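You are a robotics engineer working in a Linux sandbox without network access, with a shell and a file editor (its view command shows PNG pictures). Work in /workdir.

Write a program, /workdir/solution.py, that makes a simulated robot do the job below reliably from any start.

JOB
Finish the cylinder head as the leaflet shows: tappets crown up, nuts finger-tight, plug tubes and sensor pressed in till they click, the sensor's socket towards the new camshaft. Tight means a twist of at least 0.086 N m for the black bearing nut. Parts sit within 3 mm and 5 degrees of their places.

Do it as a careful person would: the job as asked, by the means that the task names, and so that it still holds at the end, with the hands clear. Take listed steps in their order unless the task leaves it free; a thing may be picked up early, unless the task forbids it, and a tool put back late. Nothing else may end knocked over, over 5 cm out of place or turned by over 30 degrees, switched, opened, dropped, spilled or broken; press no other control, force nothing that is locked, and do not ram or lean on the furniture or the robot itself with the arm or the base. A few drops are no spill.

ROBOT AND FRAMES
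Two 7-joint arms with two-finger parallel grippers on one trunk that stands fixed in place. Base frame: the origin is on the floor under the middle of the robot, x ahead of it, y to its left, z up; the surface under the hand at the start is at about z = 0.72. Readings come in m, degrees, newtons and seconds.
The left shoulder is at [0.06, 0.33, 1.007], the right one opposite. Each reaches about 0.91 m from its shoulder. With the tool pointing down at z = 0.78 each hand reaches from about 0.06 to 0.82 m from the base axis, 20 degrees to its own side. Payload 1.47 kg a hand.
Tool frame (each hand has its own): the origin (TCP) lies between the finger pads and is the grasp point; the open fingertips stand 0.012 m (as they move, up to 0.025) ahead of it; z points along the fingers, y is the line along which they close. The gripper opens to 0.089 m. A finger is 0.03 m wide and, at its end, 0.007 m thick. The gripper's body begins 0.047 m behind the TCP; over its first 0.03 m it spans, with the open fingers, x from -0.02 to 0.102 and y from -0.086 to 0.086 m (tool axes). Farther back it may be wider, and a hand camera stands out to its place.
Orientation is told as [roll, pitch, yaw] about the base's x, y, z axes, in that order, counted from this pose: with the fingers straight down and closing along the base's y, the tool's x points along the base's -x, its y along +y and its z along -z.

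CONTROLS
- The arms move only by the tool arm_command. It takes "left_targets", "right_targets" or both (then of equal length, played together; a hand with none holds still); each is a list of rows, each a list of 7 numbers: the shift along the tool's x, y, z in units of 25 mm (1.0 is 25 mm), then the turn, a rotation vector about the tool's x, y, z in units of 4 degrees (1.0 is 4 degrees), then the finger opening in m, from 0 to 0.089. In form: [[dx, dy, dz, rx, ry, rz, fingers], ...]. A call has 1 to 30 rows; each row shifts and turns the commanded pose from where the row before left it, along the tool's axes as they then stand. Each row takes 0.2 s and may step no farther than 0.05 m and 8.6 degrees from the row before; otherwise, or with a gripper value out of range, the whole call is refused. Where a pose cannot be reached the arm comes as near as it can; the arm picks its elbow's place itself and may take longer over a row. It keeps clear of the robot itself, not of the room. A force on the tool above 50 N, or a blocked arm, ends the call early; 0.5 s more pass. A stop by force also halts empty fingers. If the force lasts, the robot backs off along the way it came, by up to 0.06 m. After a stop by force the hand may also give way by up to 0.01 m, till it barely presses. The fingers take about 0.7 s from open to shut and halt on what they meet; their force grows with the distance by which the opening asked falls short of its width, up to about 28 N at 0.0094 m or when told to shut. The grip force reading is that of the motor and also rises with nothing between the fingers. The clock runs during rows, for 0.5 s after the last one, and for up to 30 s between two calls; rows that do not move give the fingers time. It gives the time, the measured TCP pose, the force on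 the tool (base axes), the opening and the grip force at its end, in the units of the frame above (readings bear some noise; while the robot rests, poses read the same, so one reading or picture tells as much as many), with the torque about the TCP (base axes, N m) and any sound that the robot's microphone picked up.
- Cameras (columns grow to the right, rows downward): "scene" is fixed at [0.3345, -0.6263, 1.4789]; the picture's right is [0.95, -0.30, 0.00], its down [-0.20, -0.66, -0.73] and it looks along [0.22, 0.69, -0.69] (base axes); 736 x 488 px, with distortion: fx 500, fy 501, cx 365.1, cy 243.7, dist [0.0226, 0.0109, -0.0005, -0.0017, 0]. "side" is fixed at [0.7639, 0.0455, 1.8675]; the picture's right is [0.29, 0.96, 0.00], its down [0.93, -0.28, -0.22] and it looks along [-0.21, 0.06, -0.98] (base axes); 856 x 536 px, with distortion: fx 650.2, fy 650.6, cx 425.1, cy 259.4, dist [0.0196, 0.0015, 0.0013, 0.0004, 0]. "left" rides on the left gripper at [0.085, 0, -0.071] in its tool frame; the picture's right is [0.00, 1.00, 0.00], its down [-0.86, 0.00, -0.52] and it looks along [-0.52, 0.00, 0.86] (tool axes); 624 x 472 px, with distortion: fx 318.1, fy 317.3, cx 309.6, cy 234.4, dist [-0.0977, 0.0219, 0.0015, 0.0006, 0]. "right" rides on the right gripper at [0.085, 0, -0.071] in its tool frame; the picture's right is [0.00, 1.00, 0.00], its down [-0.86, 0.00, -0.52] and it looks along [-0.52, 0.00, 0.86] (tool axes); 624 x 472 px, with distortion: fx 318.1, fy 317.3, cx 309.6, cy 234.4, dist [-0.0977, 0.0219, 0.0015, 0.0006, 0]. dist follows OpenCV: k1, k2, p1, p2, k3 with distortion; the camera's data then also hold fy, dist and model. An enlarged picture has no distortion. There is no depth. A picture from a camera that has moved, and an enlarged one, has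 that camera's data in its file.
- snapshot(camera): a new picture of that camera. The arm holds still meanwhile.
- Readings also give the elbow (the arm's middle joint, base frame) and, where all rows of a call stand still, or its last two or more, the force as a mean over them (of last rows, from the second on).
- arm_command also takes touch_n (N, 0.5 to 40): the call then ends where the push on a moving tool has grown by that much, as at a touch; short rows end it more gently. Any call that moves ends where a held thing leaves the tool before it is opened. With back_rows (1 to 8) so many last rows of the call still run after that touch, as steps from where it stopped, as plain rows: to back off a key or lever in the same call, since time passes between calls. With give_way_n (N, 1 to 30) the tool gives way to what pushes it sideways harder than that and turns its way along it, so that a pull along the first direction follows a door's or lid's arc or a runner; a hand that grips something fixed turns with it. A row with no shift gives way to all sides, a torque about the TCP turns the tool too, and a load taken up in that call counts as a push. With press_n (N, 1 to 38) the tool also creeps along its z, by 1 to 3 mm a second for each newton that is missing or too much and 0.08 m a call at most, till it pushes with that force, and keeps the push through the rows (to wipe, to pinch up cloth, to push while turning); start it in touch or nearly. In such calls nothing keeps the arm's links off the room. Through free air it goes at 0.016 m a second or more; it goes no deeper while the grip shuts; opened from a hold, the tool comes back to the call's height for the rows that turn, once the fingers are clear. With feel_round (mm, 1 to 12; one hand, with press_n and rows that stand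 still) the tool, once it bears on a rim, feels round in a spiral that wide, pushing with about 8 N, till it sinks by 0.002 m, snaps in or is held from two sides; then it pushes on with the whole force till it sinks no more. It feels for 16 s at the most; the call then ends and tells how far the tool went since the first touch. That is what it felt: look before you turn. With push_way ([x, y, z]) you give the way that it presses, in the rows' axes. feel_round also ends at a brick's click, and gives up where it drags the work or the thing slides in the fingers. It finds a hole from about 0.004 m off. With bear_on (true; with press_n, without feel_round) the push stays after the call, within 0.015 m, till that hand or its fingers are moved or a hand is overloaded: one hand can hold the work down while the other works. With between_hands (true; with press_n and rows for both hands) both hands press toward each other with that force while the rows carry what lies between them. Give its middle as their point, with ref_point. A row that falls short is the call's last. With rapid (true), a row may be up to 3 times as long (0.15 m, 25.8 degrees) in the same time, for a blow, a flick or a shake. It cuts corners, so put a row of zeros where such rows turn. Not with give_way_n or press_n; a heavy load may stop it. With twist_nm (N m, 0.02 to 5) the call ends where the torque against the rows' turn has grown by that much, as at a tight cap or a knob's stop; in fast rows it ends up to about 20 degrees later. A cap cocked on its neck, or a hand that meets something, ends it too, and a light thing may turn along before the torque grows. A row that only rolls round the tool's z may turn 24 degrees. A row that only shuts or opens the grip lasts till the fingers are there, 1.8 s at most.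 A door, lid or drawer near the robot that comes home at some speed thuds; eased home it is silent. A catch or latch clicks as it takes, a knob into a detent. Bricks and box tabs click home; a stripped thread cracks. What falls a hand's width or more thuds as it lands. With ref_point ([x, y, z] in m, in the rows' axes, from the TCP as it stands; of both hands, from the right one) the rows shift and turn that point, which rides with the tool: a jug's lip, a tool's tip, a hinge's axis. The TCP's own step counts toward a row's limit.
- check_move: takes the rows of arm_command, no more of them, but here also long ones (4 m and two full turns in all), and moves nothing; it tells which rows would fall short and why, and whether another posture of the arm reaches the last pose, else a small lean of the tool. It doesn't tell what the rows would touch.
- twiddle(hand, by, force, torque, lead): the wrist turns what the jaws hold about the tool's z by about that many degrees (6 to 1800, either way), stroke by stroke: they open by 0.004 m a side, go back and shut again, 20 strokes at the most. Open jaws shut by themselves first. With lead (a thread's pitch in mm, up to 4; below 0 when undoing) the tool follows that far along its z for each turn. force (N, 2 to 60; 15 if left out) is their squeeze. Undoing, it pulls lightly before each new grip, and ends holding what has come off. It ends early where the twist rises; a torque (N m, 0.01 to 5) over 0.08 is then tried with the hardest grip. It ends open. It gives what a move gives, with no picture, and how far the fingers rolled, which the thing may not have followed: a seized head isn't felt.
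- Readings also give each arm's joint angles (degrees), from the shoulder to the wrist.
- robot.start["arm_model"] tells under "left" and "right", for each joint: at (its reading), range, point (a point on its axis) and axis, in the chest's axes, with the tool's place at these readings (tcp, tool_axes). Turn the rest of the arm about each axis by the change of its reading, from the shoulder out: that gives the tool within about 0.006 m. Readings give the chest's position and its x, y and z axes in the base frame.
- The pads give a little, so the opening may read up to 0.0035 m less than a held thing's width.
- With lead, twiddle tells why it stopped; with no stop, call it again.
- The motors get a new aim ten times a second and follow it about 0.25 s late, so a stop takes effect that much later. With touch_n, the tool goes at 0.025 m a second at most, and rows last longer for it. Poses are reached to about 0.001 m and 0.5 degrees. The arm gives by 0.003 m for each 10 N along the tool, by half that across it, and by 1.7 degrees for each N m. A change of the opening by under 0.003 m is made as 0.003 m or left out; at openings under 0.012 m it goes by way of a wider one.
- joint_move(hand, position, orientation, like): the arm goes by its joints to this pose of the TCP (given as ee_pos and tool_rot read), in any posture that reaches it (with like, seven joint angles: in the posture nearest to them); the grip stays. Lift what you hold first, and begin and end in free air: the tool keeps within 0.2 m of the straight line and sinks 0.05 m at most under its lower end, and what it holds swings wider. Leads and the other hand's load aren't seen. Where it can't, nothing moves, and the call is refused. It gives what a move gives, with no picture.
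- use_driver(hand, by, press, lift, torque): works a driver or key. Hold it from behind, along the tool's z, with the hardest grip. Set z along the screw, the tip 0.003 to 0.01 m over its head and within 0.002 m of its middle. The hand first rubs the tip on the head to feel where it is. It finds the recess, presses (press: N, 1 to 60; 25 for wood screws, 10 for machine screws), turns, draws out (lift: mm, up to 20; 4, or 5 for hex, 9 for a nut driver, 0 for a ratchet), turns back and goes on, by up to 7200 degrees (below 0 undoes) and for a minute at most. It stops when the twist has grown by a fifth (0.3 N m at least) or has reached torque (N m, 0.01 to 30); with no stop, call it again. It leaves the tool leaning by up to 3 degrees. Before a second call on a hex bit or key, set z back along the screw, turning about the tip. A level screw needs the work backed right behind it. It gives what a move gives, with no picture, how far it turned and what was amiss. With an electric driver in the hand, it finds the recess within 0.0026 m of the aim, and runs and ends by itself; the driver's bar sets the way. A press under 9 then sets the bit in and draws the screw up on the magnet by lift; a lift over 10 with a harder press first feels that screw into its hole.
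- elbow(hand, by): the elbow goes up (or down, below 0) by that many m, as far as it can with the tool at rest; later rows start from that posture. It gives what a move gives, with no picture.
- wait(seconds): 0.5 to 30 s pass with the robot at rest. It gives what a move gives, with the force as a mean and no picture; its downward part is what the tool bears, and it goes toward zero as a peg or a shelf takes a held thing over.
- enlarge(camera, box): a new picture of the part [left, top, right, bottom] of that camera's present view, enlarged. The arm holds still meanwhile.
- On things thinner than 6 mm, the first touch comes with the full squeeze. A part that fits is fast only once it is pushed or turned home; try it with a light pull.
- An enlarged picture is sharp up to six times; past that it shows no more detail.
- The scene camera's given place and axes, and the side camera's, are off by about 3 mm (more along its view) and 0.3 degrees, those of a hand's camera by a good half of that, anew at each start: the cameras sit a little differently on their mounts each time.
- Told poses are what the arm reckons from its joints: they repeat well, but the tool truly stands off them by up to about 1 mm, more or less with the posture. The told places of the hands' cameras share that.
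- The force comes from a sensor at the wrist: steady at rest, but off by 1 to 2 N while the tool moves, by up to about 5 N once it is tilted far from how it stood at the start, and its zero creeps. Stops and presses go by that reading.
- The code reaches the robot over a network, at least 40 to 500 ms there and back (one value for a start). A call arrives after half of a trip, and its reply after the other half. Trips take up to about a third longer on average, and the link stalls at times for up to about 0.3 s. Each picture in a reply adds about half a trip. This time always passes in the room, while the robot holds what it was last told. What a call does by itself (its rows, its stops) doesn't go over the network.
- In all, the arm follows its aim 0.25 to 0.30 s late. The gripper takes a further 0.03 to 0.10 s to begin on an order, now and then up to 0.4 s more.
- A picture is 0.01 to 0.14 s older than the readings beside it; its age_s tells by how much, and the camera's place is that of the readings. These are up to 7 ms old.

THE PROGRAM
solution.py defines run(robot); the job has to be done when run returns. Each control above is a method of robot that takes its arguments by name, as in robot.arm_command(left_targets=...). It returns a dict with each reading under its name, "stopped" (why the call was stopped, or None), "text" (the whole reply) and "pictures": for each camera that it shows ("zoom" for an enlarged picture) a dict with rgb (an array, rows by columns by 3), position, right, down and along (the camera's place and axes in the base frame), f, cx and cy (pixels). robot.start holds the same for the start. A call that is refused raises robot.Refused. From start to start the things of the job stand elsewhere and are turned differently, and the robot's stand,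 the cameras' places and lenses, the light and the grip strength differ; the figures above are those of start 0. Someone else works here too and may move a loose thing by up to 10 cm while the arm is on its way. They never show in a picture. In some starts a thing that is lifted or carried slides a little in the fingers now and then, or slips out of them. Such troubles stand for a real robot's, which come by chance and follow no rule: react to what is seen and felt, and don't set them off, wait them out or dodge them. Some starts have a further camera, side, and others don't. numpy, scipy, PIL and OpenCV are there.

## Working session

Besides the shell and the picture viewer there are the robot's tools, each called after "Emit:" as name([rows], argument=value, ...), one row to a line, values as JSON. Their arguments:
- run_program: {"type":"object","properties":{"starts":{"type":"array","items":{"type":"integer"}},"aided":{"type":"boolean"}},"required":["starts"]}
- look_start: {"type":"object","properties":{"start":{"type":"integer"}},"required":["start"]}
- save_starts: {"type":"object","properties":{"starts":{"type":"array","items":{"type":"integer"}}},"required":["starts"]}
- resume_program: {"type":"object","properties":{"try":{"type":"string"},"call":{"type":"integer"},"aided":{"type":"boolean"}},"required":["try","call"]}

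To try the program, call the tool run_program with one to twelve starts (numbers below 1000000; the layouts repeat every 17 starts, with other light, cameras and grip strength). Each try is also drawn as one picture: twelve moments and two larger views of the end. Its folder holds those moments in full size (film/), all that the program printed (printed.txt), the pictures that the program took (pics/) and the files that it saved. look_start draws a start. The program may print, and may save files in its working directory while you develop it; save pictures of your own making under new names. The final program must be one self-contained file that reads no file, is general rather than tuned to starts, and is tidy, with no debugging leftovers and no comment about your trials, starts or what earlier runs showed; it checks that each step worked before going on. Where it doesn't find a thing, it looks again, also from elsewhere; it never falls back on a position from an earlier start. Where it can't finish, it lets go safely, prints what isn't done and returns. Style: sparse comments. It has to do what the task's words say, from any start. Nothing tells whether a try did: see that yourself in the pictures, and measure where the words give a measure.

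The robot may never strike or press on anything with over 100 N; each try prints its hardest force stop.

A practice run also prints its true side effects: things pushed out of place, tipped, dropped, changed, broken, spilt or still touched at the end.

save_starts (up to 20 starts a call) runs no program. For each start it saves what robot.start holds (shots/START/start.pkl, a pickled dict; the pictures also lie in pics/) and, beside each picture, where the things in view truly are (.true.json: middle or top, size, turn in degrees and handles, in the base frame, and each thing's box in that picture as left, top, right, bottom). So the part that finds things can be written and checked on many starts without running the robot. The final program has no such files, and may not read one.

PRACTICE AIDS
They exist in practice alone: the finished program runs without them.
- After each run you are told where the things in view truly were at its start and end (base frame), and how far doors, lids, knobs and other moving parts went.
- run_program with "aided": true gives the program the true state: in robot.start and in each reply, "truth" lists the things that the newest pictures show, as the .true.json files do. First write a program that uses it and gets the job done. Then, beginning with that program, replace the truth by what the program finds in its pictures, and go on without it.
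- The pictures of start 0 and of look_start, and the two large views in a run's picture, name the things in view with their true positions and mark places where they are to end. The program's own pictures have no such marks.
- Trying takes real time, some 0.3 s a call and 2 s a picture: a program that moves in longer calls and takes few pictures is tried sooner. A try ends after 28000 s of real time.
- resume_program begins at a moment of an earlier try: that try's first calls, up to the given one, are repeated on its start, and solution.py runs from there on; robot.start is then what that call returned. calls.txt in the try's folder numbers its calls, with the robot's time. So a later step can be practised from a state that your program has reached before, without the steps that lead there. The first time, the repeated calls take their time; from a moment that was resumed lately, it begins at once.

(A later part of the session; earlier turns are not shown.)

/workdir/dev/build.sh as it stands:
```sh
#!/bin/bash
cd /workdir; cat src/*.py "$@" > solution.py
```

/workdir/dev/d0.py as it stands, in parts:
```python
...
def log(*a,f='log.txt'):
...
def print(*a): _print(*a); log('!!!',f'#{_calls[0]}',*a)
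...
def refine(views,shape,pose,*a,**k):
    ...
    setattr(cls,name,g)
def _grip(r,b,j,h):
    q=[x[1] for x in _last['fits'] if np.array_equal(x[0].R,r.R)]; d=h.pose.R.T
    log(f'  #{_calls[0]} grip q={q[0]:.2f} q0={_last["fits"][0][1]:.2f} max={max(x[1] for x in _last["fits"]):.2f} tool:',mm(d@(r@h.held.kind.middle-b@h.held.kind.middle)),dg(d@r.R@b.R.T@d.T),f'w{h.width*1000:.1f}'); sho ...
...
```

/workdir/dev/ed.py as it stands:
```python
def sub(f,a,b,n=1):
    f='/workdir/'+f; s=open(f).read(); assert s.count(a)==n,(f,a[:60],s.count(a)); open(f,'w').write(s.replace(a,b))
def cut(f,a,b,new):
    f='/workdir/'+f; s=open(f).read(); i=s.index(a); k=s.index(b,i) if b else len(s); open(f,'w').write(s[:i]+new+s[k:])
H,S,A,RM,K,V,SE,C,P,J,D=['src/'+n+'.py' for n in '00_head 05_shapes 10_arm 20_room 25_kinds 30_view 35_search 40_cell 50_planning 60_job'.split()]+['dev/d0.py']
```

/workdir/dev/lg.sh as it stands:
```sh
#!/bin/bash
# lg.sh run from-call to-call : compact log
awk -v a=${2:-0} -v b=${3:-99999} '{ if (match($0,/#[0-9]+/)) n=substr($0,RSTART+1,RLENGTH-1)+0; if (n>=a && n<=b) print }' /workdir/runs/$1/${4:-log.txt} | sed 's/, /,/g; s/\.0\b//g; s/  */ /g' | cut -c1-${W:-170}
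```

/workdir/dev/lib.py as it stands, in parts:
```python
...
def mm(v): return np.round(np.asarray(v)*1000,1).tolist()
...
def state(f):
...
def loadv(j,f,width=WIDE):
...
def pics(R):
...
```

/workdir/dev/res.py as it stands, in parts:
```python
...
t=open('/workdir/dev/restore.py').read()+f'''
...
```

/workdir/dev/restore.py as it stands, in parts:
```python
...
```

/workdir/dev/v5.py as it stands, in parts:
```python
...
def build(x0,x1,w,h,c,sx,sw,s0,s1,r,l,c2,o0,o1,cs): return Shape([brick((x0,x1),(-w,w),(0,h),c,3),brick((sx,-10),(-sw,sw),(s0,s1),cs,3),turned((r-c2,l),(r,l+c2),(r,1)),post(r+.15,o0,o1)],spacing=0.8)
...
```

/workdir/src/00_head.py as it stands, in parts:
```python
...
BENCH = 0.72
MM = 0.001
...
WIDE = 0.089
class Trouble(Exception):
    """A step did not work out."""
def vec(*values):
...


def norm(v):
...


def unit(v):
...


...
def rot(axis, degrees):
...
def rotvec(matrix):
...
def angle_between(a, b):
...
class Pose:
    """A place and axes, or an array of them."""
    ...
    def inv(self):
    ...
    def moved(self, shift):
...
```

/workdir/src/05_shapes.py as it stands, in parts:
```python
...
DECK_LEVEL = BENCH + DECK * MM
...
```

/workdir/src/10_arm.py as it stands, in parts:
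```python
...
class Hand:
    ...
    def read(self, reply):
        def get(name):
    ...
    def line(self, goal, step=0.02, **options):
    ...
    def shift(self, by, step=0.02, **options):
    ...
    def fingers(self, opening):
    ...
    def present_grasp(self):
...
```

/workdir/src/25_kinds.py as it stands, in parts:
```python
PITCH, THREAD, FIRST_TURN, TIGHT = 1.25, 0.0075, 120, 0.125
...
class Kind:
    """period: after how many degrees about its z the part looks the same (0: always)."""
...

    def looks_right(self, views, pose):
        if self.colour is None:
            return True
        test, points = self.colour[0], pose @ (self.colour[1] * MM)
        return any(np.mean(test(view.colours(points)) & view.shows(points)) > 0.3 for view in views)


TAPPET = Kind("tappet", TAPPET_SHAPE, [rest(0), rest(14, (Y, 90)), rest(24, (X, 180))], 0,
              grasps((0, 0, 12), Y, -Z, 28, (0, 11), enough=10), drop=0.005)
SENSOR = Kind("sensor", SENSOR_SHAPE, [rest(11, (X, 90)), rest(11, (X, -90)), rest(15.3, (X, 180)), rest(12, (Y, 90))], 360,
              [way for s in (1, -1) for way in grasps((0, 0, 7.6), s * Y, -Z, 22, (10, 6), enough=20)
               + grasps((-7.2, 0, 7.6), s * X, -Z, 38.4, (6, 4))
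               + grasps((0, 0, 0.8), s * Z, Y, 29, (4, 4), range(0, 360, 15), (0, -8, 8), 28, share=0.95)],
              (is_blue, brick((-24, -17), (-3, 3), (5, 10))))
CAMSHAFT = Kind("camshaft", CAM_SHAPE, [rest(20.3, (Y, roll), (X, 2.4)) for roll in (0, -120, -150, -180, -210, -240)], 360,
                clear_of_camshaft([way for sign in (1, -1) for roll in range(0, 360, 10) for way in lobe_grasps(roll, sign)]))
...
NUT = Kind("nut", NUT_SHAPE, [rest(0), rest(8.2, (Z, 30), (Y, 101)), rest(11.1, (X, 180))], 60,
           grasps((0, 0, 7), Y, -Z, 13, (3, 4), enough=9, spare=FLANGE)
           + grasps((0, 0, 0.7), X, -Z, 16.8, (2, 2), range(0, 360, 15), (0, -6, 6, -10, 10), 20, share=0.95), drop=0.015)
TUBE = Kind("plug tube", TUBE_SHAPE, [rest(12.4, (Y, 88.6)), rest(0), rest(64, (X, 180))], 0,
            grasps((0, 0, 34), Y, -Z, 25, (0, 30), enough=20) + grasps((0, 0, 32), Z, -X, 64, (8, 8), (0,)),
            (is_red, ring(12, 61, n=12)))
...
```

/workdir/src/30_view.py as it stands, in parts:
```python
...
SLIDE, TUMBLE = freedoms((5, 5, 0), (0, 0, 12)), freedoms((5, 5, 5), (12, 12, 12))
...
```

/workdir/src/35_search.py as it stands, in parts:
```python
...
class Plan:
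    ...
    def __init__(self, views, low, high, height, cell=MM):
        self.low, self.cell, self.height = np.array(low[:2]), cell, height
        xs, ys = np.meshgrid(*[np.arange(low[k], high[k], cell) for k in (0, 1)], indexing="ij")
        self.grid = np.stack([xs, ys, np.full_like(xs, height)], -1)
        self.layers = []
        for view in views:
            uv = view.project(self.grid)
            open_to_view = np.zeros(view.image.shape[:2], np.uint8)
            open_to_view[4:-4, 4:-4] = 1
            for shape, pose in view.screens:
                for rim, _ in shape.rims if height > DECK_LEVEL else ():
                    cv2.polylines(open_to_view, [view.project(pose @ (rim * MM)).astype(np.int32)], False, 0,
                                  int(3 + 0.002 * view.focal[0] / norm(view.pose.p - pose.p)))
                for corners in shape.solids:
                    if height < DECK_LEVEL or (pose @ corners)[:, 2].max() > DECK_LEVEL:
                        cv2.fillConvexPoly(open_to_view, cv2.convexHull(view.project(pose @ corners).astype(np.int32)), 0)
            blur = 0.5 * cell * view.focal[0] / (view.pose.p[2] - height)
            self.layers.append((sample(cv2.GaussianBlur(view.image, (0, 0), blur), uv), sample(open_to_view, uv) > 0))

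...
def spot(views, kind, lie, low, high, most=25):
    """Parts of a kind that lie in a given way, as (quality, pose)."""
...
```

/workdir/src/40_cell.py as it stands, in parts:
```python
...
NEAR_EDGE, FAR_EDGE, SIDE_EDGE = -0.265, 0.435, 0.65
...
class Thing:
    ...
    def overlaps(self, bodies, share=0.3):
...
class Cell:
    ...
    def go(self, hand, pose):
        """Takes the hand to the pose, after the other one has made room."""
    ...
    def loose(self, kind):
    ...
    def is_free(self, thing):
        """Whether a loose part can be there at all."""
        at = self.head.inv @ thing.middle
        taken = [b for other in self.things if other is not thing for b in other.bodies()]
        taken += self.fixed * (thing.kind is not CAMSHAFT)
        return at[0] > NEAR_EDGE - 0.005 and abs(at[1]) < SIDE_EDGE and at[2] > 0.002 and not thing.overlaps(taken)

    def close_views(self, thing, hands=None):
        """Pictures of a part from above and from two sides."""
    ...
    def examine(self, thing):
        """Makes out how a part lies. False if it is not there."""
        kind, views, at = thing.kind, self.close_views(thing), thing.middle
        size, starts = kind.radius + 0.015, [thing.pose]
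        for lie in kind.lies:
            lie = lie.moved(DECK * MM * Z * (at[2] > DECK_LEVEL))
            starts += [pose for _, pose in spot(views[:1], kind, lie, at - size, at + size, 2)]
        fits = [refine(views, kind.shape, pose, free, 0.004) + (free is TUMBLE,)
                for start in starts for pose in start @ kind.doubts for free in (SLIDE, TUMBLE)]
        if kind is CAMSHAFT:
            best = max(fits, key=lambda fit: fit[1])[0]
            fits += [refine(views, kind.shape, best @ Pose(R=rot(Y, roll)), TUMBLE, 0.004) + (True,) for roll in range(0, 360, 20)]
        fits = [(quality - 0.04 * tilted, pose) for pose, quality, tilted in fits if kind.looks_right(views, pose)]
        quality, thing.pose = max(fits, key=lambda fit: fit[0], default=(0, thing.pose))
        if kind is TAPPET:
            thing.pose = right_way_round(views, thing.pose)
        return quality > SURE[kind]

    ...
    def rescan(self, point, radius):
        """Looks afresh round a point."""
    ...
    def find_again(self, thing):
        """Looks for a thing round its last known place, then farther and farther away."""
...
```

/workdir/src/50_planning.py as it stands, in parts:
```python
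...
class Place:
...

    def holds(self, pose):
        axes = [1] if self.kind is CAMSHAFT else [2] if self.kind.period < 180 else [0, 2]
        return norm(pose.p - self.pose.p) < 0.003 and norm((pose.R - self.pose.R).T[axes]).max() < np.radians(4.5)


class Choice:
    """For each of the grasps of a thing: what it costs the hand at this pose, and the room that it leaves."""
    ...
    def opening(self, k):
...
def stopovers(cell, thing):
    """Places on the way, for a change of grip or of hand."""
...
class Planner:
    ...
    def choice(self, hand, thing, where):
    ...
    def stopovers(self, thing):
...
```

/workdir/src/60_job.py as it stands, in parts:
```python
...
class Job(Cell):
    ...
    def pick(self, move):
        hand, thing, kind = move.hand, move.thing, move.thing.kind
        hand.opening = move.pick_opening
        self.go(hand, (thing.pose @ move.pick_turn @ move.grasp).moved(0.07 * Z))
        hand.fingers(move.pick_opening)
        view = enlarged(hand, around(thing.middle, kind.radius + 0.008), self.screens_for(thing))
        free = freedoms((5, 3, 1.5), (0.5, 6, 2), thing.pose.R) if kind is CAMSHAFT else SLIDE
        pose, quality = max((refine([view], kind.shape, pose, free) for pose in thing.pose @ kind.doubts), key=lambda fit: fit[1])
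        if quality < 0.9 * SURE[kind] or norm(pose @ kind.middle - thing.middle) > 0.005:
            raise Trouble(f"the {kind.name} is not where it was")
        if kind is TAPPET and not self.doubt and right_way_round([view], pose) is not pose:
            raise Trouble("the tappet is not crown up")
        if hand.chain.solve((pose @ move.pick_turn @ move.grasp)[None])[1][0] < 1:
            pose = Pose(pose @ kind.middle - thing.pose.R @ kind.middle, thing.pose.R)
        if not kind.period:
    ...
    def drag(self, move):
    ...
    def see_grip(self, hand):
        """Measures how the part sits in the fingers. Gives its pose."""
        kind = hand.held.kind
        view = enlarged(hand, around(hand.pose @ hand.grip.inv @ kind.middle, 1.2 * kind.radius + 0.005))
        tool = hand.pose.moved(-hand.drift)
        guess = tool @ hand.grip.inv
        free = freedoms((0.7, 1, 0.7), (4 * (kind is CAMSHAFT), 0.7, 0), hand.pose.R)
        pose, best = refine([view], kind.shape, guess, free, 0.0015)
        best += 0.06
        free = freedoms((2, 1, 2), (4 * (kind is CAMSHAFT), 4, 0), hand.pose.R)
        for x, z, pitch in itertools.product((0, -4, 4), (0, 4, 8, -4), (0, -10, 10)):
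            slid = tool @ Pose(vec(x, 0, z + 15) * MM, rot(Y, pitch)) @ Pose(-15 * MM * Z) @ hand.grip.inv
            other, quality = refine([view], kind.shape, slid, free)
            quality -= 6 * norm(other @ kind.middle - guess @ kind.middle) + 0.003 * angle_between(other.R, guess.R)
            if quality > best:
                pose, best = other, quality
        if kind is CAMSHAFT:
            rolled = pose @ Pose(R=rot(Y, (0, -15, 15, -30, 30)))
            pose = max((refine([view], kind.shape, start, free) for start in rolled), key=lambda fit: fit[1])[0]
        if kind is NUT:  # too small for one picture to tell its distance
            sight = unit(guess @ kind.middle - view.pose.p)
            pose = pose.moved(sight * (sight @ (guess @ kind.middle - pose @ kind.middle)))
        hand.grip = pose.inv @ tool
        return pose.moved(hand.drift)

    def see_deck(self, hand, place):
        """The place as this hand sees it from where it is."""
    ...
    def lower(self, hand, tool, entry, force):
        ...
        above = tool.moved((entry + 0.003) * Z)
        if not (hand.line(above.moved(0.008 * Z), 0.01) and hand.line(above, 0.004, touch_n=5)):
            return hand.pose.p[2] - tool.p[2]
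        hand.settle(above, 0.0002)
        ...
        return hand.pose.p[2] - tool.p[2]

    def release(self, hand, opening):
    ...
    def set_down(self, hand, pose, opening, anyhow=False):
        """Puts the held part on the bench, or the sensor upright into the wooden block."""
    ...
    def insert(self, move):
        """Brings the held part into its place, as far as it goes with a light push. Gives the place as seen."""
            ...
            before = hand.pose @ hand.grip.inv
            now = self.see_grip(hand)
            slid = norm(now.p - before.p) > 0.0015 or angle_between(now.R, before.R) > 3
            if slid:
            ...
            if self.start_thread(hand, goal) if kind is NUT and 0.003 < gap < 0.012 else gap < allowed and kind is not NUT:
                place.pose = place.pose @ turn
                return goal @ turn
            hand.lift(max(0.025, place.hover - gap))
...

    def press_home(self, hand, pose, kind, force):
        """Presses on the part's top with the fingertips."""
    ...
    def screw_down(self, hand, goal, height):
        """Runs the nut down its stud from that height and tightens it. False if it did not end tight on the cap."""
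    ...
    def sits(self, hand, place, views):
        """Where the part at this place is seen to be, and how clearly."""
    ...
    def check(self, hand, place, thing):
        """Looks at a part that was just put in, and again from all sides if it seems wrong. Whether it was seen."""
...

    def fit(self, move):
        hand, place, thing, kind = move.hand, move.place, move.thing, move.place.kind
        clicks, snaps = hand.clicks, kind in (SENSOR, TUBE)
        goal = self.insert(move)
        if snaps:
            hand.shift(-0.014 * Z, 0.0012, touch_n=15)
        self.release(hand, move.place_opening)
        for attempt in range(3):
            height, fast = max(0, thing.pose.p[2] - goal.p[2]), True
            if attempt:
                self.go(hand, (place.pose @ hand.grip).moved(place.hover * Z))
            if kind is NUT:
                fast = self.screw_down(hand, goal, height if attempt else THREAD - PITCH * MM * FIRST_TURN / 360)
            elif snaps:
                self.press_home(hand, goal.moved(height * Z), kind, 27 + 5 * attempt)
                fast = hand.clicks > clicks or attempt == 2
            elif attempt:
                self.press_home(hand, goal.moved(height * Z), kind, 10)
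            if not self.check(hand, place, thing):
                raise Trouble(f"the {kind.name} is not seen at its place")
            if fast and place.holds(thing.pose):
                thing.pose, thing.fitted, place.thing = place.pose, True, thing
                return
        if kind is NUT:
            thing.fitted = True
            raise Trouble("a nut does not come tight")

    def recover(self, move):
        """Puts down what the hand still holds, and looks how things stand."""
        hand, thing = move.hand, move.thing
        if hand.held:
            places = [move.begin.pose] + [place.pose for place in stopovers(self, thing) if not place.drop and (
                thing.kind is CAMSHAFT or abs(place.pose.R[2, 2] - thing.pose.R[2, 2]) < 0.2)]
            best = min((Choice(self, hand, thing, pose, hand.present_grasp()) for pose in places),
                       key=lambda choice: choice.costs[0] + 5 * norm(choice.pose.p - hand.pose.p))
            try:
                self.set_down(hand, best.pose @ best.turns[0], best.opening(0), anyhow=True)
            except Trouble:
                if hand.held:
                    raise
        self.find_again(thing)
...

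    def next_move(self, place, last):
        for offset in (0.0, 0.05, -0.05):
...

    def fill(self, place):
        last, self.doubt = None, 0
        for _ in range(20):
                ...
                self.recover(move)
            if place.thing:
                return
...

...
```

```bash
cd /workdir/dev; cat > e_.py <<'E'
from ed import *
sub(SE,'''                    if height < DECK_LEVEL or (pose @ corners)[:, 2].max() > DECK_LEVEL:''',
'''                    if (pose @ corners)[:, 2].max() > (DECK_LEVEL if height > DECK_LEVEL else BENCH + 0.007):''')
sub(C,'''        taken += self.fixed * (thing.kind is not CAMSHAFT)
        return at[0] > NEAR_EDGE - 0.005 and abs(at[1]) < SIDE_EDGE and at[2] > 0.002 and not thing.overlaps(taken)''',
'''        buried = thing.kind is not CAMSHAFT and Thing(thing.kind, thing.pose.moved(0.004 * Z)).overlaps(self.fixed)
        return at[0] > NEAR_EDGE - 0.005 and abs(at[1]) < SIDE_EDGE and at[2] > 0.002 and not (buried or thing.overlaps(taken))''')
cut(C,'''        fits = [refine(views, kind.shape, pose, free, 0.004) + (free is TUMBLE,)''','''        if kind is TAPPET:''',
'''        starts = [pose for start in starts for pose in start @ kind.doubts]

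        def fitted(poses, free):
            fits = [refine(views, kind.shape, pose, free, 0.004) for pose in poses]
            return [(quality - 0.04 * (free is TUMBLE), pose) for pose, quality in fits if kind.looks_right(views, pose)]
        fits = sorted(fitted(starts, SLIDE) + fitted(starts, TUMBLE), key=lambda fit: -fit[0])
        for _ in range(2):
            if fits and (fits[0][0] < 0.55 or kind is CAMSHAFT):
                others = [pose for _, best in fits[:1 if kind is CAMSHAFT else 3] for pose in kind.askew(best, views[0].pose.p)]
                fits = sorted(fits + fitted(others, TUMBLE), key=lambda fit: -fit[0])
        quality, thing.pose = fits[0] if fits else (0, thing.pose)
''')
sub(K,'''    def looks_right(self''','''    def askew(self, pose, eye):
        """Poses that one picture might confuse with this one."""
        middle, tilt = pose @ self.middle, min(28, np.degrees(0.008 / self.radius))
        turns = rot(rot(Z, np.arange(0, 360, 60)) @ X, tilt) @ pose.R
        if self.radius > 0.1:
            turns = np.concatenate([turns, pose.R @ rot(Y, np.arange(20, 360, 20))])
        return [*Pose(middle - turns @ self.middle, turns), *pose.moved(np.outer((-0.008, 0.006, 0.013, 0.022), unit(eye - middle)))]

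    def looks_right(self''')
sub(J,'''        hand.opening = move.pick_opening
        self.go(hand, (thing.pose @ move.pick_turn @ move.grasp).moved(0.07 * Z))
        hand.fingers(move.pick_opening)
''','''        hand.fingers(move.pick_opening)
        self.go(hand, (thing.pose @ move.pick_turn @ move.grasp).moved(0.07 * Z))
''')
sub(J,'Measures how the part sits in the fingers. Gives its pose.','Measures how the part sits in the fingers. False if that cannot be made out.')
cut(J,'''        for x, z, pitch in itertools.product((0, -4, 4)''','''        if kind is CAMSHAFT:''','''        for slides in (((0, -4, 4), (0, 4, 8, -4), (0, -10, 10)), ((0, -8, 8), range(-12, 37, 4), (0, -12, 12, -25, 25))):
            for x, z, pitch in itertools.product(*slides):
                slid = tool @ Pose(vec(x, 0, z + 15) * MM, rot(Y, pitch)) @ Pose(-15 * MM * Z) @ hand.grip.inv
                other, quality = refine([view], kind.shape, slid, free)
                quality -= min(0.12, 6 * norm(other @ kind.middle - guess @ kind.middle) + 0.003 * angle_between(other.R, guess.R))
                if quality > best:
                    pose, best = other, quality
            if best > 0.42:
                break
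''')
sub(J,'''        hand.grip = pose.inv @ tool
        return pose.moved(hand.drift)''','''        hand.grip = pose.inv @ tool
        return best > 0.27''')
sub(J,'''        if not (hand.line(above.moved(0.008 * Z), 0.01) and hand.line(above, 0.004, touch_n=5)):''','''        if not hand.line(above, 0.005, touch_n=5):''')
sub(J,'''            now = self.see_grip(hand)
            slid =''','''            if not self.see_grip(hand):
                raise Trouble(f"the {kind.name} is not seen clearly in the fingers")
            now = hand.pose @ hand.grip.inv
            slid =''')
sub(J,'''                place.pose = place.pose @ turn
''','''                place.pose, move.place_turn = place.pose @ turn, Pose()
''')
cut(J,'''    def fit(self, move):''','''    def next_move''','''    def fit(self, move):
        hand, place = move.hand, move.place
        hand.clicks = 0
        goal = self.insert(move)
        if place.kind in (SENSOR, TUBE):
            hand.shift(-0.014 * Z, 0.0012, touch_n=15)
        self.release(hand, move.place_opening)
        self.finish(move, goal)

    def finish(self, move, goal=None):
        """Presses or screws home a part that stands in its place; with a goal, the hand has just put it there."""
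        hand, place, thing, kind = move.hand, move.place, move.thing, move.place.kind
        for attempt in range(goal is None, 3):
            if attempt:
                self.go(hand, (place.pose @ move.place_turn @ hand.grip).moved(place.hover * Z))
                goal = self.see_deck(hand, place)
            height, fast = max(0, thing.pose.p[2] - goal.p[2]), True
            if kind is NUT:
                fast = self.screw_down(hand, goal, height if attempt else THREAD - PITCH * MM * FIRST_TURN / 360)
            elif kind in (SENSOR, TUBE):
                self.press_home(hand, goal.moved(height * Z), kind, 27 + 5 * attempt)
                fast = hand.clicks > 0 or attempt == 2
            elif attempt:
                self.press_home(hand, goal.moved(height * Z), kind, 10)
            if not self.check(hand, place, thing):
                raise Trouble(f"the {kind.name} is not seen at its place")
            if fast and place.holds(thing.pose):
                thing.pose, thing.fitted, place.thing = place.pose, True, thing
                return
        if kind is NUT:
            thing.fitted = True
            raise Trouble("a nut does not come tight")

    def put_aside(self, move):
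        """Sets the held part down on the bench, as it is held."""
        hand, thing = move.hand, move.thing
        places = [move.begin.pose] + [place.pose for place in stopovers(self, thing) if not place.drop and (
            thing.kind is CAMSHAFT or abs(place.pose.R[2, 2] - thing.pose.R[2, 2]) < 0.2)]
        best = min((Choice(self, hand, thing, pose, hand.present_grasp()) for pose in places),
                   key=lambda choice: choice.costs[0] + 5 * norm(choice.pose.p - hand.pose.p))
        try:
            self.set_down(hand, best.pose @ best.turns[0], best.opening(0), anyhow=True)
        except Trouble:
            if hand.held:
                raise

    def recover(self, move):
        """Empties the hand and looks how things stand. True if the part turns out to be in its place."""
        hand, thing, place = move.hand, move.thing, move.place
        if hand.held:
            self.put_aside(move)
        elif place in self.places and norm((thing.pose.p - place.pose.p)[:2]) < 0.03 and self.doubt < 4:
            thing.pose, last_seen = place.pose, thing.pose
            thing.pose, quality = self.sits(hand, place, self.close_views(thing, [hand]))
            if quality > 0.45 and place.holds(thing.pose, 0.014):
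                return True
            thing.pose = last_seen
        self.find_again(thing)
        if place not in self.places and self.doubt > 1:
            self.rescan(place.pose.p, 0.13)
        return False

    def make(self, move):
        self.pick(move)
        if move.place in self.places:
            self.fit(move)
        elif move.drags:
            self.drag(move)
        else:
            self.set_down(move.hand, move.place.pose @ move.place_turn, move.place_opening, anyhow=move.makeshift)
            if move.makeshift:
                self.find_again(move.thing)

''')
cut(J,'''        last, self.doubt = None, 0''','''            if place.thing:''','''        move, last, in_place, self.doubt = None, None, False, 0
        for _ in range(20):
            move = move if in_place else self.next_move(place, last)
            try:
                (self.finish if in_place else self.make)(move)
                in_place = False
            except Trouble as trouble:
                if move.thing.fitted:
                    raise
                print(f"Trying again: {trouble}.")
                self.doubt += 1
                in_place = self.recover(move)
''')
sub(P,'''    def holds(self, pose):
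        axes = [1] if self.kind is CAMSHAFT else [2] if self.kind.period < 180 else [0, 2]
        return norm(pose.p - self.pose.p) < 0.003 and''','''    def holds(self, pose, proud=0.0):
        axes = [1] if self.kind is CAMSHAFT else [2] if self.kind.period < 180 else [0, 2]
        off = pose.p - self.pose.p
        return norm(off - np.clip(off[2], 0, proud) * Z) < 0.003 and''')
sub(D,'''def _grip(r,b,j,h):
    q=[x[1] for x in _last['fits'] if np.array_equal(x[0].R,r.R)]''','''def _grip(ok,b,j,h):
    r=h.pose@h.grip.inv; q=[x[1] for x in _last['fits'] if np.allclose(x[0].R,r.R,atol=1e-7)]''')
E
python3 e_.py; grep -n "self.clicks" ../src/10_arm.py; cat res.py | cut -c1-250; cat > a.py <<'E'
from lib import *
R='../runs/033_start62'; P=pics(R); j,th,goal=state(R+'/state13_0635.pkl')
nut=min(j.loose(NUT),key=lambda t:norm(t.middle-vec(.564,-.237,.725))); j.things.remove(nut)
for n,r in ((649,0.06),(651,0.15),(680,0.2),(682,0.2)):
    v=loadv(j,P[n],0.0); v.screens+=[(t.kind.shape,t.pose) for t in j.things]; at=vec(.552,-.11,.73)
    fits=[(q,p,k) for k,lie in enumerate(NUT.lies) for q,p in spot([v],NUT,lie,at-r,at+r)]
    print(n,[(round(q,2),mm(p@NUT.middle),k,bool(j.is_free(Thing(NUT,p)))) for q,p,k in sorted(fits,key=lambda f:-f[0])[:3]])
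E
python3 a.py
```

```text
107:        self.held_width, self.clicks = 0.0, 0
120:        self.clicks += any(sound in str(reply.get("heard")) for sound in ("snap", "click"))
# res.py state.pkl [experiment.py]  -> solution.py that resumes from that state (experiment defines exp(j,things,goal))
import sys,os,base64,subprocess
sys.path.insert(0,'/workdir/dev'); from lib import *
d=blob(os.path.abspath(sys.argv[1])); n=int(sys.argv[1][-8:-4])
t=open('/workdir/dev/restore.py').read()+f'''
import base64
def exp(j,things,goal):
    for p in j.places:
        if not p.thing: j.fill(p)
    j.withdraw()
'''+(open(sys.argv[2]).read() if len(sys.argv)>2 else '')+f'''
def run(robot):
    _calls[0]={n}
    try: exp(*restore(Spy(robot),pickle.loads(base64.b64decode({base64.b64encode(pickle.dumps(d))!r}))))
    except Exception: log(traceback.format_exc()[-900:])
    log('END',_calls[0],f'T{{time.time()-_t0:.0f}}')
'''
open('/tmp/tail.py','w').write(t); subprocess.run(['/workdir/dev/build.sh','dev/d0.py','/tmp/tail.py'])
649 [(0.8, [557.5, -121.1, 725.6], 2, True), (0.55, [557.8, -121.5, 725.6], 0, True), (0.25, [558.1, -122.7, 727.1], 1, True)]
651 [(0.71, [558.0, -121.6, 725.6], 2, True), (0.62, [557.4, -121.0, 725.6], 0, True), (0.44, [467.3, -115.9, 725.6], 0, False)]
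680 [(0.71, [653.8, -284.2, 725.6], 0, False), (0.7, [655.3, -285.0, 725.6], 2, False), (0.5, [555.0, -118.8, 725.6], 0, True)]
682 [(0.63, [436.0, -254.9, 725.6], 2, False), (0.62, [437.3, -253.9, 725.6], 0, False), (0.52, [601.3, -221.3, 727.1], 1, False)]
```

```bash
cd /workdir/dev; cat > e2.py <<'E'
def exp(j,things,goal):
    nut=min(j.loose(NUT),key=lambda t:norm(t.middle-vec(.564,-.237,.725)))
    for t in j.loose(NUT): t.fitted=t is not nut
    nut.pose=Pose([.552,-.11,.835]); j.find_again(nut); j.fill(goal)
E
python3 res.py ../runs/033_start62/state13_0635.pkl e2.py
```

```text
(no output)
```

Emit:
resume_program(try="033_start62", call=647)

```text
start 62: the program ran to its end; ended at 1803 s after 66 calls; force stops 0; side effects: none; picture: runs/034_start62/film.png
truly, at the start (base frame, m): bucket tappet middle [0.515, 0.314, 0.732], turned -145.0 degrees; bucket tappet middle [0.409, 0.245, 0.732], turned 64.0 degrees; bucket tappet middle [0.821, 0.278, 0.732], turned 31.0 degrees; bucket tappet middle [0.58, 0.307, 0.732], turned -53.0 degrees; bucket tappet middle [0.716, 0.435, 0.732], turned -112.0 degrees; bucket tappet middle [0.339, 0.36, 0.732], turned -65.0 degrees; inlet camshaft middle [0.377, 0.061, 0.75], turned -90.0 degrees; bearing cap middle [0.705, -0.152, 0.73], turned -70.0 degrees; bearing cap middle [0.347, -0.273, 0.73], turned -21.0 degrees; bearing cap middle [0.506, -0.288, 0.73], turned -72.0 degrees; black bearing nut middle [0.565, -0.238, 0.725], turned -103.0 degrees; black bearing nut middle [0.437, -0.254, 0.725], turned 144.0 degrees; plug tube middle [0.482, 0.436, 0.733], turned 98.0 degrees; black bearing nut middle [0.461, -0.181, 0.725], turned 41.0 degrees; black bearing nut middle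 [0.654, -0.284, 0.725], turned 71.0 degrees; plug tube middle [0.643, 0.308, 0.733], turned -72.0 degrees
truly, at the end (base frame, m): bucket tappet middle [0.498, -0.011, 0.788], turned 36.0 degrees; bucket tappet middle [0.498, -0.057, 0.788], turned 103.0 degrees; bucket tappet middle [0.498, 0.153, 0.788], turned -92.0 degrees; bucket tappet middle [0.498, 0.025, 0.788], turned 31.0 degrees; bucket tappet middle [0.498, 0.07, 0.788], turned -111.0 degrees; bucket tappet middle [0.498, 0.107, 0.788], turned -161.0 degrees; inlet camshaft middle [0.498, 0.061, 0.815], turned -90.0 degrees; bearing cap middle [0.498, -0.034, 0.826], turned -90.0 degrees; bearing cap middle [0.498, 0.129, 0.826], turned -90.0 degrees; bearing cap middle [0.498, 0.048, 0.826], turned 90.0 degrees; black bearing nut middle [0.477, 0.048, 0.841], turned 135.0 degrees; plug tube middle [0.482, 0.436, 0.733], turned 98.0 degrees; black bearing nut middle [0.654, -0.284, 0.725], turned 71.0 degrees; plug tube middle [0.643, 0.308, 0.733], turned -72.0 degrees; black bearing nut middle [0.563, -0.423, 0.725], turned 42.0 degrees; black bearing nut middle [0.519, -0.034, 0.841], turned 73.0 degrees
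```

```bash
cd /workdir; d=$(ls -d runs/034*); grep -v "seen \[\]" $d/log.txt | cut -c1-190 | head -50
```

```text
left [-0.8, -0.6, -0.0] [-0.1  -0.02 -0.02] [566.0, 47.1, 720.0]
right [0.6, -1.3, -1.5] [-0.22 -0.06 -0.01] [564.8, 48.0, 719.6]
  #645 examine nut True [557.4, -121.4, 732.0] moved [-0.0, -0.1, 6.5] z [-0.0, 0.0, 1.0] {-1.0: 0.44, 1.0: 0.72, 0.0: 0.24, 0.5: 0.23, -0.5: 0.14} 3
  #645 seen [('nut', [557.4, -121.4, 732.0], 1.0)]
#645 NUT 13 left cost 16.1 from [557.4, -121.4, 732.0] grasp [-7.0, 0.0, 31.3] [0.0, 173.0, 0.0]  plan 2s T623
  #652 pick q=0.58 [1.4, -0.9, 0.0] [0.0, -0.0, -0.8]
  #652 pick q=0.58 [1.4, -0.9, 0.0] [-0.0, -0.0, 19.1]
  #652 pick q=0.59 [1.3, -0.9, 0.0] [0.0, -0.0, -20.9]
  #661 carry (41, 919.3, 798.8, 900.6)
  #671 grip q=0.70 q0=0.70 max=0.70 tool: [-0.1, 0.2, -0.1] [-0.0, -1.0, -0.0] w12.8
  #672 see_deck q=0.75 [-0.0, 0.4, -0.2] [0.0, 0.0, -0.0]
  #679 lower [-0.5, 0.2, 8.3] [0.1, -0.3, 1.4] True
  #681 thread True -0.2 [-1.1, -0.3, -0.4]
  #697 screwed True 7.1 tips 3.7
  #701 sits q=0.68 [0.0, -0.1, 0.4] [0.3, -0.1, 45.5]
END 701 T736
```

```bash
cd /workdir/dev
cat > ch.py <<'E'

# ======== chaos
_rng=np.random.default_rng(int(time.time()*1000)%2**31); _ch={'left':None,'done':set()}
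_pick=Job.pick
def pick(j,m):
    _ch['left']=None; _pick(j,m); key=next(i for i,p in enumerate(j.places) if not p.thing and p not in _ch['done'] or p is _ch.get('now'))
    if key not in _ch['done'] and not m.drags and _rng.random()<{TAPPET:0.4,TUBE:0.5,SENSOR:0.5}.get(m.thing.kind,0.7):
        _ch['done'].add(key); _ch['left']=int(_rng.integers(1,19))
Job.pick=pick
_fill2=Job.fill
def fill(j,p):
    for q in j.places[:j.places.index(p)]: _ch['done'].add(q)
    _ch['now']=p; _fill2(j,p)
Job.fill=fill
_follow=Hand.follow
def follow(h,poses,**o):
    k=_ch['left']
    if k is None or not h.held or o or sys._getframe(1).f_code.co_name not in ('glide','travel'):
        if o and h.held: _ch['left']=None
        return _follow(h,poses,**o)
    if k>=len(poses):
        _ch['left']-=len(poses); return _follow(h,poses,**o)
    _ch['left']=None; rows=[]; t=h.held; h.held=None
    for i,pose in enumerate(poses[:k+3]):
        st=h.aim.inv@pose; h.aim=pose
        rows.append([*(st.p/0.025).tolist(),*(np.degrees(rotvec(st.R))/4).tolist(),0.0 if i<k else float(min(WIDE,h.held_width+0.008))])
    h.read(h.robot.arm_command(**{f'{h.side}_targets':rows})); h.opening=min(WIDE,h.held_width+0.008); _follow(h,[h.aim]*2); h.aim=h.pose
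    t.pose=h.pose@h.grip.inv; log('  CHAOS at',mm(t.middle))
    raise Trouble(f'a {t.kind.name} slipped out of the fingers')
Hand.follow=follow
E
cd ..; dev/build.sh dev/d0.py dev/ch.py; python3 -c "import solution"
```

```text
(no output)
```

Emit:
run_program(starts=[54,65])

```text
start 54: the program ran to its end; ended at 5019 s after 2126 calls; force stops 0; side effects: ch tube2 on the floor; picture: runs/035_start54/film.png
truly, at the start (base frame, m): bucket tappet middle [0.604, 0.324, 0.732], turned -109.0 degrees; bucket tappet middle [0.514, 0.571, 0.732], turned 118.0 degrees; bucket tappet middle [0.506, 0.411, 0.732], turned 59.0 degrees; bucket tappet middle [0.411, 0.35, 0.732], turned -45.0 degrees; bucket tappet middle [0.492, 0.499, 0.732], turned 167.0 degrees; bucket tappet middle [0.308, 0.383, 0.732], turned 32.0 degrees; inlet camshaft middle [0.327, 0.111, 0.75], turned -90.0 degrees; bearing cap middle [0.512, -0.3, 0.73], turned -174.0 degrees; bearing cap middle [0.563, -0.118, 0.73], turned -160.0 degrees; bearing cap middle [0.655, 0.034, 0.73], turned 50.0 degrees; black bearing nut middle [0.665, -0.273, 0.725], turned -51.0 degrees; black bearing nut middle [0.59, -0.236, 0.725], turned 136.0 degrees; plug tube middle [0.775, 0.389, 0.733], turned 154.0 degrees; black bearing nut middle [0.376, -0.12, 0.725], turned -102.0 degrees; black bearing nut middle [0.352, -0.157, 0.725], turned 87.0 degrees; plug tube middle [0.631, 0.412, 0.733], turned 128.0 degrees
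truly, at the end (base frame, m): bucket tappet middle [0.448, 0.075, 0.788], turned -38.0 degrees; bucket tappet middle [0.448, 0.157, 0.788], turned 99.0 degrees; bucket tappet middle [0.448, 0.039, 0.788], turned 122.0 degrees; bucket tappet middle [0.448, -0.007, 0.788], turned -21.0 degrees; bucket tappet middle [0.448, 0.121, 0.788], turned 120.0 degrees; bucket tappet middle [0.448, 0.203, 0.788], turned -49.0 degrees; inlet camshaft middle [0.448, 0.111, 0.815], turned -90.0 degrees; bearing cap middle [0.448, 0.016, 0.826], turned -90.0 degrees; bearing cap middle [0.448, 0.18, 0.826], turned -90.0 degrees; bearing cap middle [0.448, 0.098, 0.826], turned 90.0 degrees; black bearing nut middle [0.427, 0.18, 0.841], turned 14.0 degrees; black bearing nut middle [0.508, -0.403, 0.727], turned 35.0 degrees; plug tube middle [0.515, 0.098, 0.808], turned 151.0 degrees; black bearing nut middle [0.469, 0.016, 0.841], turned 73.0 degrees; black bearing nut middle [0.469, 0.098, 0.841], turned -166.0 degrees; plug tube middle [0.515, 0.016, 0.808], turned -85.0 degrees
Trying again: a tappet slipped out of the fingers.
Trying again: the fingers did not close well on the tappet.
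Trying again: a tappet slipped out of the fingers.
Trying again: a tappet slipped out of the fingers.
Trying again: a tappet slipped out of the fingers.
Trying again: a tappet slipped out of the fingers.
Trying again: a sensor slipped out of the fingers.
Trying again: a camshaft slipped out of the fingers.
Trying again: a bearing cap slipped out of the fingers.
Trying again: a bearing cap slipped out of the fingers.
Trying again: a bearing cap slipped out of the fingers.
Trying again: a nut slipped out of the fingers.
Trying again: a nut slipped out of the fingers.
Trying again: a nut slipped out of the fingers.
Trying again: a plug tube slipped out of the fingers.
Trying again: a plug tube slipped out of the fingers.
Trying again: a plug tube slipped out of the fingers.
Trying again: a plug tube slipped out of the fingers.

start 65: the program ran to its end; ended at 4991 s after 1970 calls; force stops 0; side effects: none; picture: runs/035_start65/film.png
truly, at the start (base frame, m): bucket tappet middle [0.666, 0.118, 0.732], turned -134.0 degrees; bucket tappet middle [0.515, 0.359, 0.732], turned 18.0 degrees; bucket tappet middle [0.731, 0.1, 0.732], turned 99.0 degrees; bucket tappet middle [0.403, 0.352, 0.732], turned 169.0 degrees; bucket tappet middle [0.404, 0.288, 0.732], turned 74.0 degrees; bucket tappet middle [0.317, 0.342, 0.732], turned -21.0 degrees; inlet camshaft middle [0.327, 0.061, 0.75], turned -90.0 degrees; bearing cap middle [0.61, -0.349, 0.73], turned -84.0 degrees; bearing cap middle [0.635, 0.005, 0.73], turned -20.0 degrees; bearing cap middle [0.402, -0.231, 0.73], turned -9.0 degrees; black bearing nut middle [0.326, -0.299, 0.725], turned -127.0 degrees; black bearing nut middle [0.537, -0.167, 0.725], turned -96.0 degrees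; plug tube middle [0.563, 0.292, 0.733], turned -13.0 degrees; black bearing nut middle [0.382, 0.004, 0.725], turned -89.0 degrees; black bearing nut middle [0.625, -0.16, 0.725], turned 170.0 degrees; plug tube middle [0.492, 0.445, 0.733], turned -153.0 degrees
truly, at the end (base frame, m): bucket tappet middle [0.448, -0.011, 0.788], turned -66.0 degrees; bucket tappet middle [0.448, 0.106, 0.788], turned 20.0 degrees; bucket tappet middle [0.448, 0.025, 0.788], turned 126.0 degrees; bucket tappet middle [0.448, 0.071, 0.788], turned 57.0 degrees; bucket tappet middle [0.448, -0.057, 0.788], turned 167.0 degrees; bucket tappet middle [0.448, 0.153, 0.788], turned 173.0 degrees; inlet camshaft middle [0.448, 0.06, 0.815], turned -90.0 degrees; bearing cap middle [0.448, -0.034, 0.826], turned -90.0 degrees; bearing cap middle [0.448, 0.048, 0.826], turned -90.0 degrees; bearing cap middle [0.441, -0.082, 0.82], turned 90.0 degrees; black bearing nut middle [0.469, 0.048, 0.841], turned 73.0 degrees; black bearing nut middle [0.427, -0.034, 0.841], turned 77.0 degrees; plug tube middle [0.515, -0.034, 0.808], turned 90.0 degrees; black bearing nut middle [0.489, -0.453, 0.728], turned -18.0 degrees; black bearing nut middle [0.469, -0.034, 0.841], turned -45.0 degrees; plug tube middle [0.515, 0.13, 0.808], turned -3.0 degrees
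Trying again: a sensor slipped out of the fingers.
Trying again: a bearing cap slipped out of the fingers.
Trying again: a bearing cap slipped out of the fingers.
Trying again: a nut slipped out of the fingers.
Trying again: a nut slipped out of the fingers.
Trying again: a nut slipped out of the fingers.
Trying again: a nut slipped out of the fingers.
Trying again: a plug tube slipped out of the fingers.
Trying again: a plug tube slipped out of the fingers.
```

```bash
cd /workdir; python3 dev/sum.py 035 | sed 's/ slipped//g; s/{#\([0-9]*\) a /{\1 /g' | cut -c1-1500; grep -c blocked runs/035*/log.txt
```

```text
035_start54 <aft z1.0> 0l {83 tappet}<pet z1.0> 0l 1l {#140 the fingers did not close well on the tappet.}x<pet z1.0> 1l {172 tappet}<pet z1.0> 1l {189 tappet}<pet z1.0> 1l 2l 3l {259 tappet}<pet z1.0> 3l 4l 5l {344 tappet}<pet z1.0> 5r 6rv {406 sensor}<sor z0.0> 6rv 6r 7r {500 camshaft}<#506 q0.15 [-0.5,-1.0,-3.0] [-0.7,0.1]><aft z-0.5><ube z0.02> 7l 8r {573 bearing cap}<cap z1.0> 8r 9l {626 bearing cap}<cap z0.0><nut z1.0> 9l 10lv {695 bearing cap}<cap z-0.0> 10lv 10l 11r 12l 13l[thud/crack #894] {895 nut}<nut z1.0> 13l 14l[thud/crack #973] {974 nut}x<nut z1.0> 14l 15r {1062 nut}<nut z-0.21> 15r 16rv<nut z-0.1> 16rv<nut z-0.09> 16rv<nut z-0.09> 16rv<nut z-0.1> 16rv<nut z-0.07> 16rv<nut z-0.05> 16rv<nut z-0.04> 16rv<nut z-0.08> 16rv<nut z-0.04> 16rv<nut z-0.04> 16rv<nut z-0.18> 16rv<nut z-0.04> 16rv<nut z-0.05> 16rv<nut z-0.05> 16rv<nut z-0.05> 16rv<nut z-0.02> 16rv<nut z-0.04> 16rv<nut z-0.04> 16rv<nut z-0.05> 16rv<nut z-0.05> {SKIP a nut could not be fitted} 17lv 17l[thud/crack #1763] {1764 plug tube}<ube z0.02> 17lv 17lv 17r 18lv {1909 plug tube}<ube z0.02> 18lv 18lv {1953 plug tube}<ube z0.02> 18lv 18l 19lv[thud/crack #2037] {2037 plug tube} {SKIP a plug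 tube was not found} {END 2126 T3809}
035_start65 <aft z1.0> 0rf 1l 2lf 3lf 4l 5r 6lv {286 sensor}<sor z0.01> 6rv 6r 7r 8r {407 bearing cap}<#413 q0.23 [-0.0,-0.0,0.6] [1.0,0.6]>xxxx 8r 9r[thud/crack #520] {521 bearing cap}<cap z1.0><cap z-0.02>x<cap z-0.67>x 9r<cap z-0.01>xxxxx<cap z-0.01>x<cap z-0.03> {SKIP a bearing cap was not found} 11r 12r {826 nut}xx<nut z1.0> 12r 13l {908 nut}x<nut z1.0> 13l 14l 15r {1026 nut}<nut z1.0> 15r 16l[thud/crack #1104] {1105 nut}<nut z-0.06> 16rv<nut z-0.21> 16rv<nut z-0.21> 16rv<nut z-0.21> 16rv<nut z-0.21> 16rv<nut z-0.21> 16rv<nut z-0.21> 16rv<nut z-0.02> 16rv<nut z-0.02> 16rv<nut z-0.03> 16rv<nut z-0.02> 16rv<nut z-0.02> 16rv<nut z-0.03> 16rv<nut z-0.04> 16rv<nut z-0.03> 16rv<nut z-0.03> 16rv<nut z-0.02> 16rv<nut z-0.03> 16rv<nut z-0.01> 16rv<nut z-0.02> {SKIP a nut could not be fitted} 17rv {1720 plug tube}<ube z0.02> 17lv 17l 18lv {1815 plug tube}<ube z0.02> 18lv 18l 19lv 19l {END 1970 T3463}
runs/035_start54/log.txt:0
runs/035_start65/log.txt:0
```

```bash
cd /workdir
awk '/^#1[01][0-9][0-9] NUT 16/{n++} n>=1&&n<=3' runs/035_start54/log.txt | grep -v "seen\|carry" | cut -c1-200 | head -20; n=$(grep -m1 -o '^#[0-9]* NUT 16' runs/035_start54/log.txt | tr -dc '0-9 ' | cut -d' ' -f1); W=130 dev/lg.sh 035_start54 $((n+7)) $((n+26)) trace.txt
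```

```text
#1122 NUT 16 right cost 2.3 from [578.5, -206.3, 728.9] grasp [-12.7, 17.1, -1.4] [-58.7, 74.7, -108.5] via nut [514.4, -284.6, 728.9] z-0.2 drop0.0 drag0 plan 4s T1807
  #1126 pick q=0.73 [-0.0, 0.4, 0.0] [0.0, 0.0, -0.1]
  #1126 pick q=0.58 [1.1, 2.9, 0.0] [-0.0, 0.0, -2.3]
  #1126 pick q=0.64 [0.4, 1.4, 0.0] [-0.0, 0.0, -1.0]
  #1133 grip q=0.46 q0=0.19 max=0.46 tool: [-1.4, 2.4, -1.2] [-0.0, -68.9, 0.0] w11.2
  #1145 examine nut True [506.0, -281.2, 728.7] moved [-0.3, 1.1, 1.6] z [-0.98, 0.18, -0.1] {0.0: 0.68, 1.0: 0.27, -1.0: 0.26, 0.5: 0.34} 3
#1145 NUT 16 right cost 0.0 from [506.0, -281.2, 728.7] grasp [-19.9, 8.3, -0.9] [16.3, 83.2, -18.6] via nut [514.4, -403.2, 728.5] z-0.1 drop0.0 drag0 plan 14s T1857
  #1148 pick q=0.60 [0.0, 0.1, 0.0] [-0.0, 0.0, -0.8]
  #1148 pick q=0.46 [-0.0, 0.1, 0.0] [-0.0, -0.0, -3.4]
  #1148 pick q=0.53 [-0.1, 0.2, 0.0] [0.0, -0.0, -1.0]
  #1156 grip q=0.59 q0=0.59 max=0.61 tool: [-0.5, 0.3, -0.5] [-0.0, 0.4, 0.0] w15.5
  #1159 lower [-0.2, -0.0, 0.9] [-0.2, 0.2, 0.5] True
  #1170 examine nut True [507.7, -402.0, 728.8] moved [-0.1, 1.1, 1.7] z [-0.99, 0.14, -0.09] {0.0: 0.64, 1.0: 0.27, -1.0: 0.24, 0.5: 0.34} 3
#1170 NUT 16 right cost 0.2 from [507.7, -402.0, 728.8] grasp [-19.9, 8.4, -0.7] [18.4, 83.1, -16.9] via nut [515.2, -282.8, 728.5] z-0.1 drop0.0 drag0 plan 8s T1895
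  #1174 pick q=0.59 [-0.0, -0.2, 0.0] [-0.0, -0.0, -1.3]
  #1174 pick q=0.45 [-0.1, -0.1, 0.0] [0.0, -0.0, -4.6]
  #1174 pick q=0.50 [-0.3, -0.1, 0.0] [0.0, -0.0, -2.2]
  #1181 grip q=0.58 q0=0.58 max=0.58 tool: [-0.0, 0.2, -0.0] [-0.0, 1.1, -0.0] w15.5
  #1188 lower [-0.3, -0.4, 1.1] [-0.3, -0.3, 0.7] True
  #1200 examine nut True [508.4, -281.9, 728.8] moved [-0.1, 1.3, 1.7] z [-0.99, 0.12, -0.09] {0.0: 0.61, 1.0: 0.25, -1.0: 0.24, 0.5: 0.35} 3
#1129 arm_c r 1 p[576.7,-215.4,748.1] r[-0.2,0,-100.2] F[-0.3,-0.2,-0.2] M[0,-0.04,0.01] w11.2 e0 
#1130 arm_c r 4 p[576.7,-215,788.9] r[-0.2,0,-100.2] F[-0.6,-0.4,0.1] M[0.02,-0.1,0.01] w11.2 e0 
#1131 arm_c r 6 p[532.8,-268,787.5] r[-0.2,0,-100.1] F[-0.6,-0.3,0.2] M[0.01,-0.12,0.02] w11.2 e-0 
#1132 arm_c r 3 p[507.8,-291.8,787.9] r[-0.1,0,-100.2] F[-0.4,-0.4,-0.3] M[0.05,-0.08,0.01] w11.2 e-1 
#1134 arm_c r 12 {'touch_n': 5} p[503.6,-301.4,744.8] r[-0.3,69,-100.3] F[1.4,-0.4,0.3] M[-0.05,0.06,0.22] w11.2 e14 
#1135 arm_c r 1 p[503.5,-301.6,744.7] r[-0.4,69,-100.4] F[1,-0.7,0.6] M[-0.06,0.05,0.16] w27.5 e14 
#1136 arm_c r 8 {'give_way_n': 4} p[503.6,-302.7,769.2] r[-0.3,69,-100.3] F[1.2,-1,0.3] M[-0.02,0.06,0.19] w27.5 e14 
#1137 arm_c r 5 p[503.9,-301.8,804.5] r[-0.4,68.9,-100.4] F[1.1,-0.8,0.4] M[-0.02,0.05,0.18] w27.5 e15 
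#1138 joint r p[555.9,-320.2,897.1] r[0.1,17.3,-40.2] F[-0.6,-1.1,-0.5] M[0.15,-0.08,-0.05] w27.5 e2 
#1140 joint r p[552.7,-321.3,853] r[0,17.4,-40.1] F[-0.4,-1,-0.6] M[0.14,-0.03,-0.03] w27.5 e2 
#1142 joint r p[454.3,-220.6,842] r[-34.7,-3.7,50] F[-0.6,1.1,0.7] M[-0.11,-0.04,-0.04] w27.5 e9 
#1144 joint r p[588.4,-353.7,816.8] r[-42,20.4,-100.1] F[0.1,-2,-0.7] M[0.23,0.05,-0.17] w27.5 e2 
#1146 arm_c r 1 p[588.2,-353.4,816.4] r[-42.1,20.4,-100] F[0.3,-1.9,-0.7] M[0.22,0.08,-0.15] w30.5 e3 
#1147 joint r p[510.1,-281.7,821] r[0.1,-0.1,170.3] F[-0.3,-0.3,-0.2] M[0.04,-0.07,0.02] w30.5 e-1 
```

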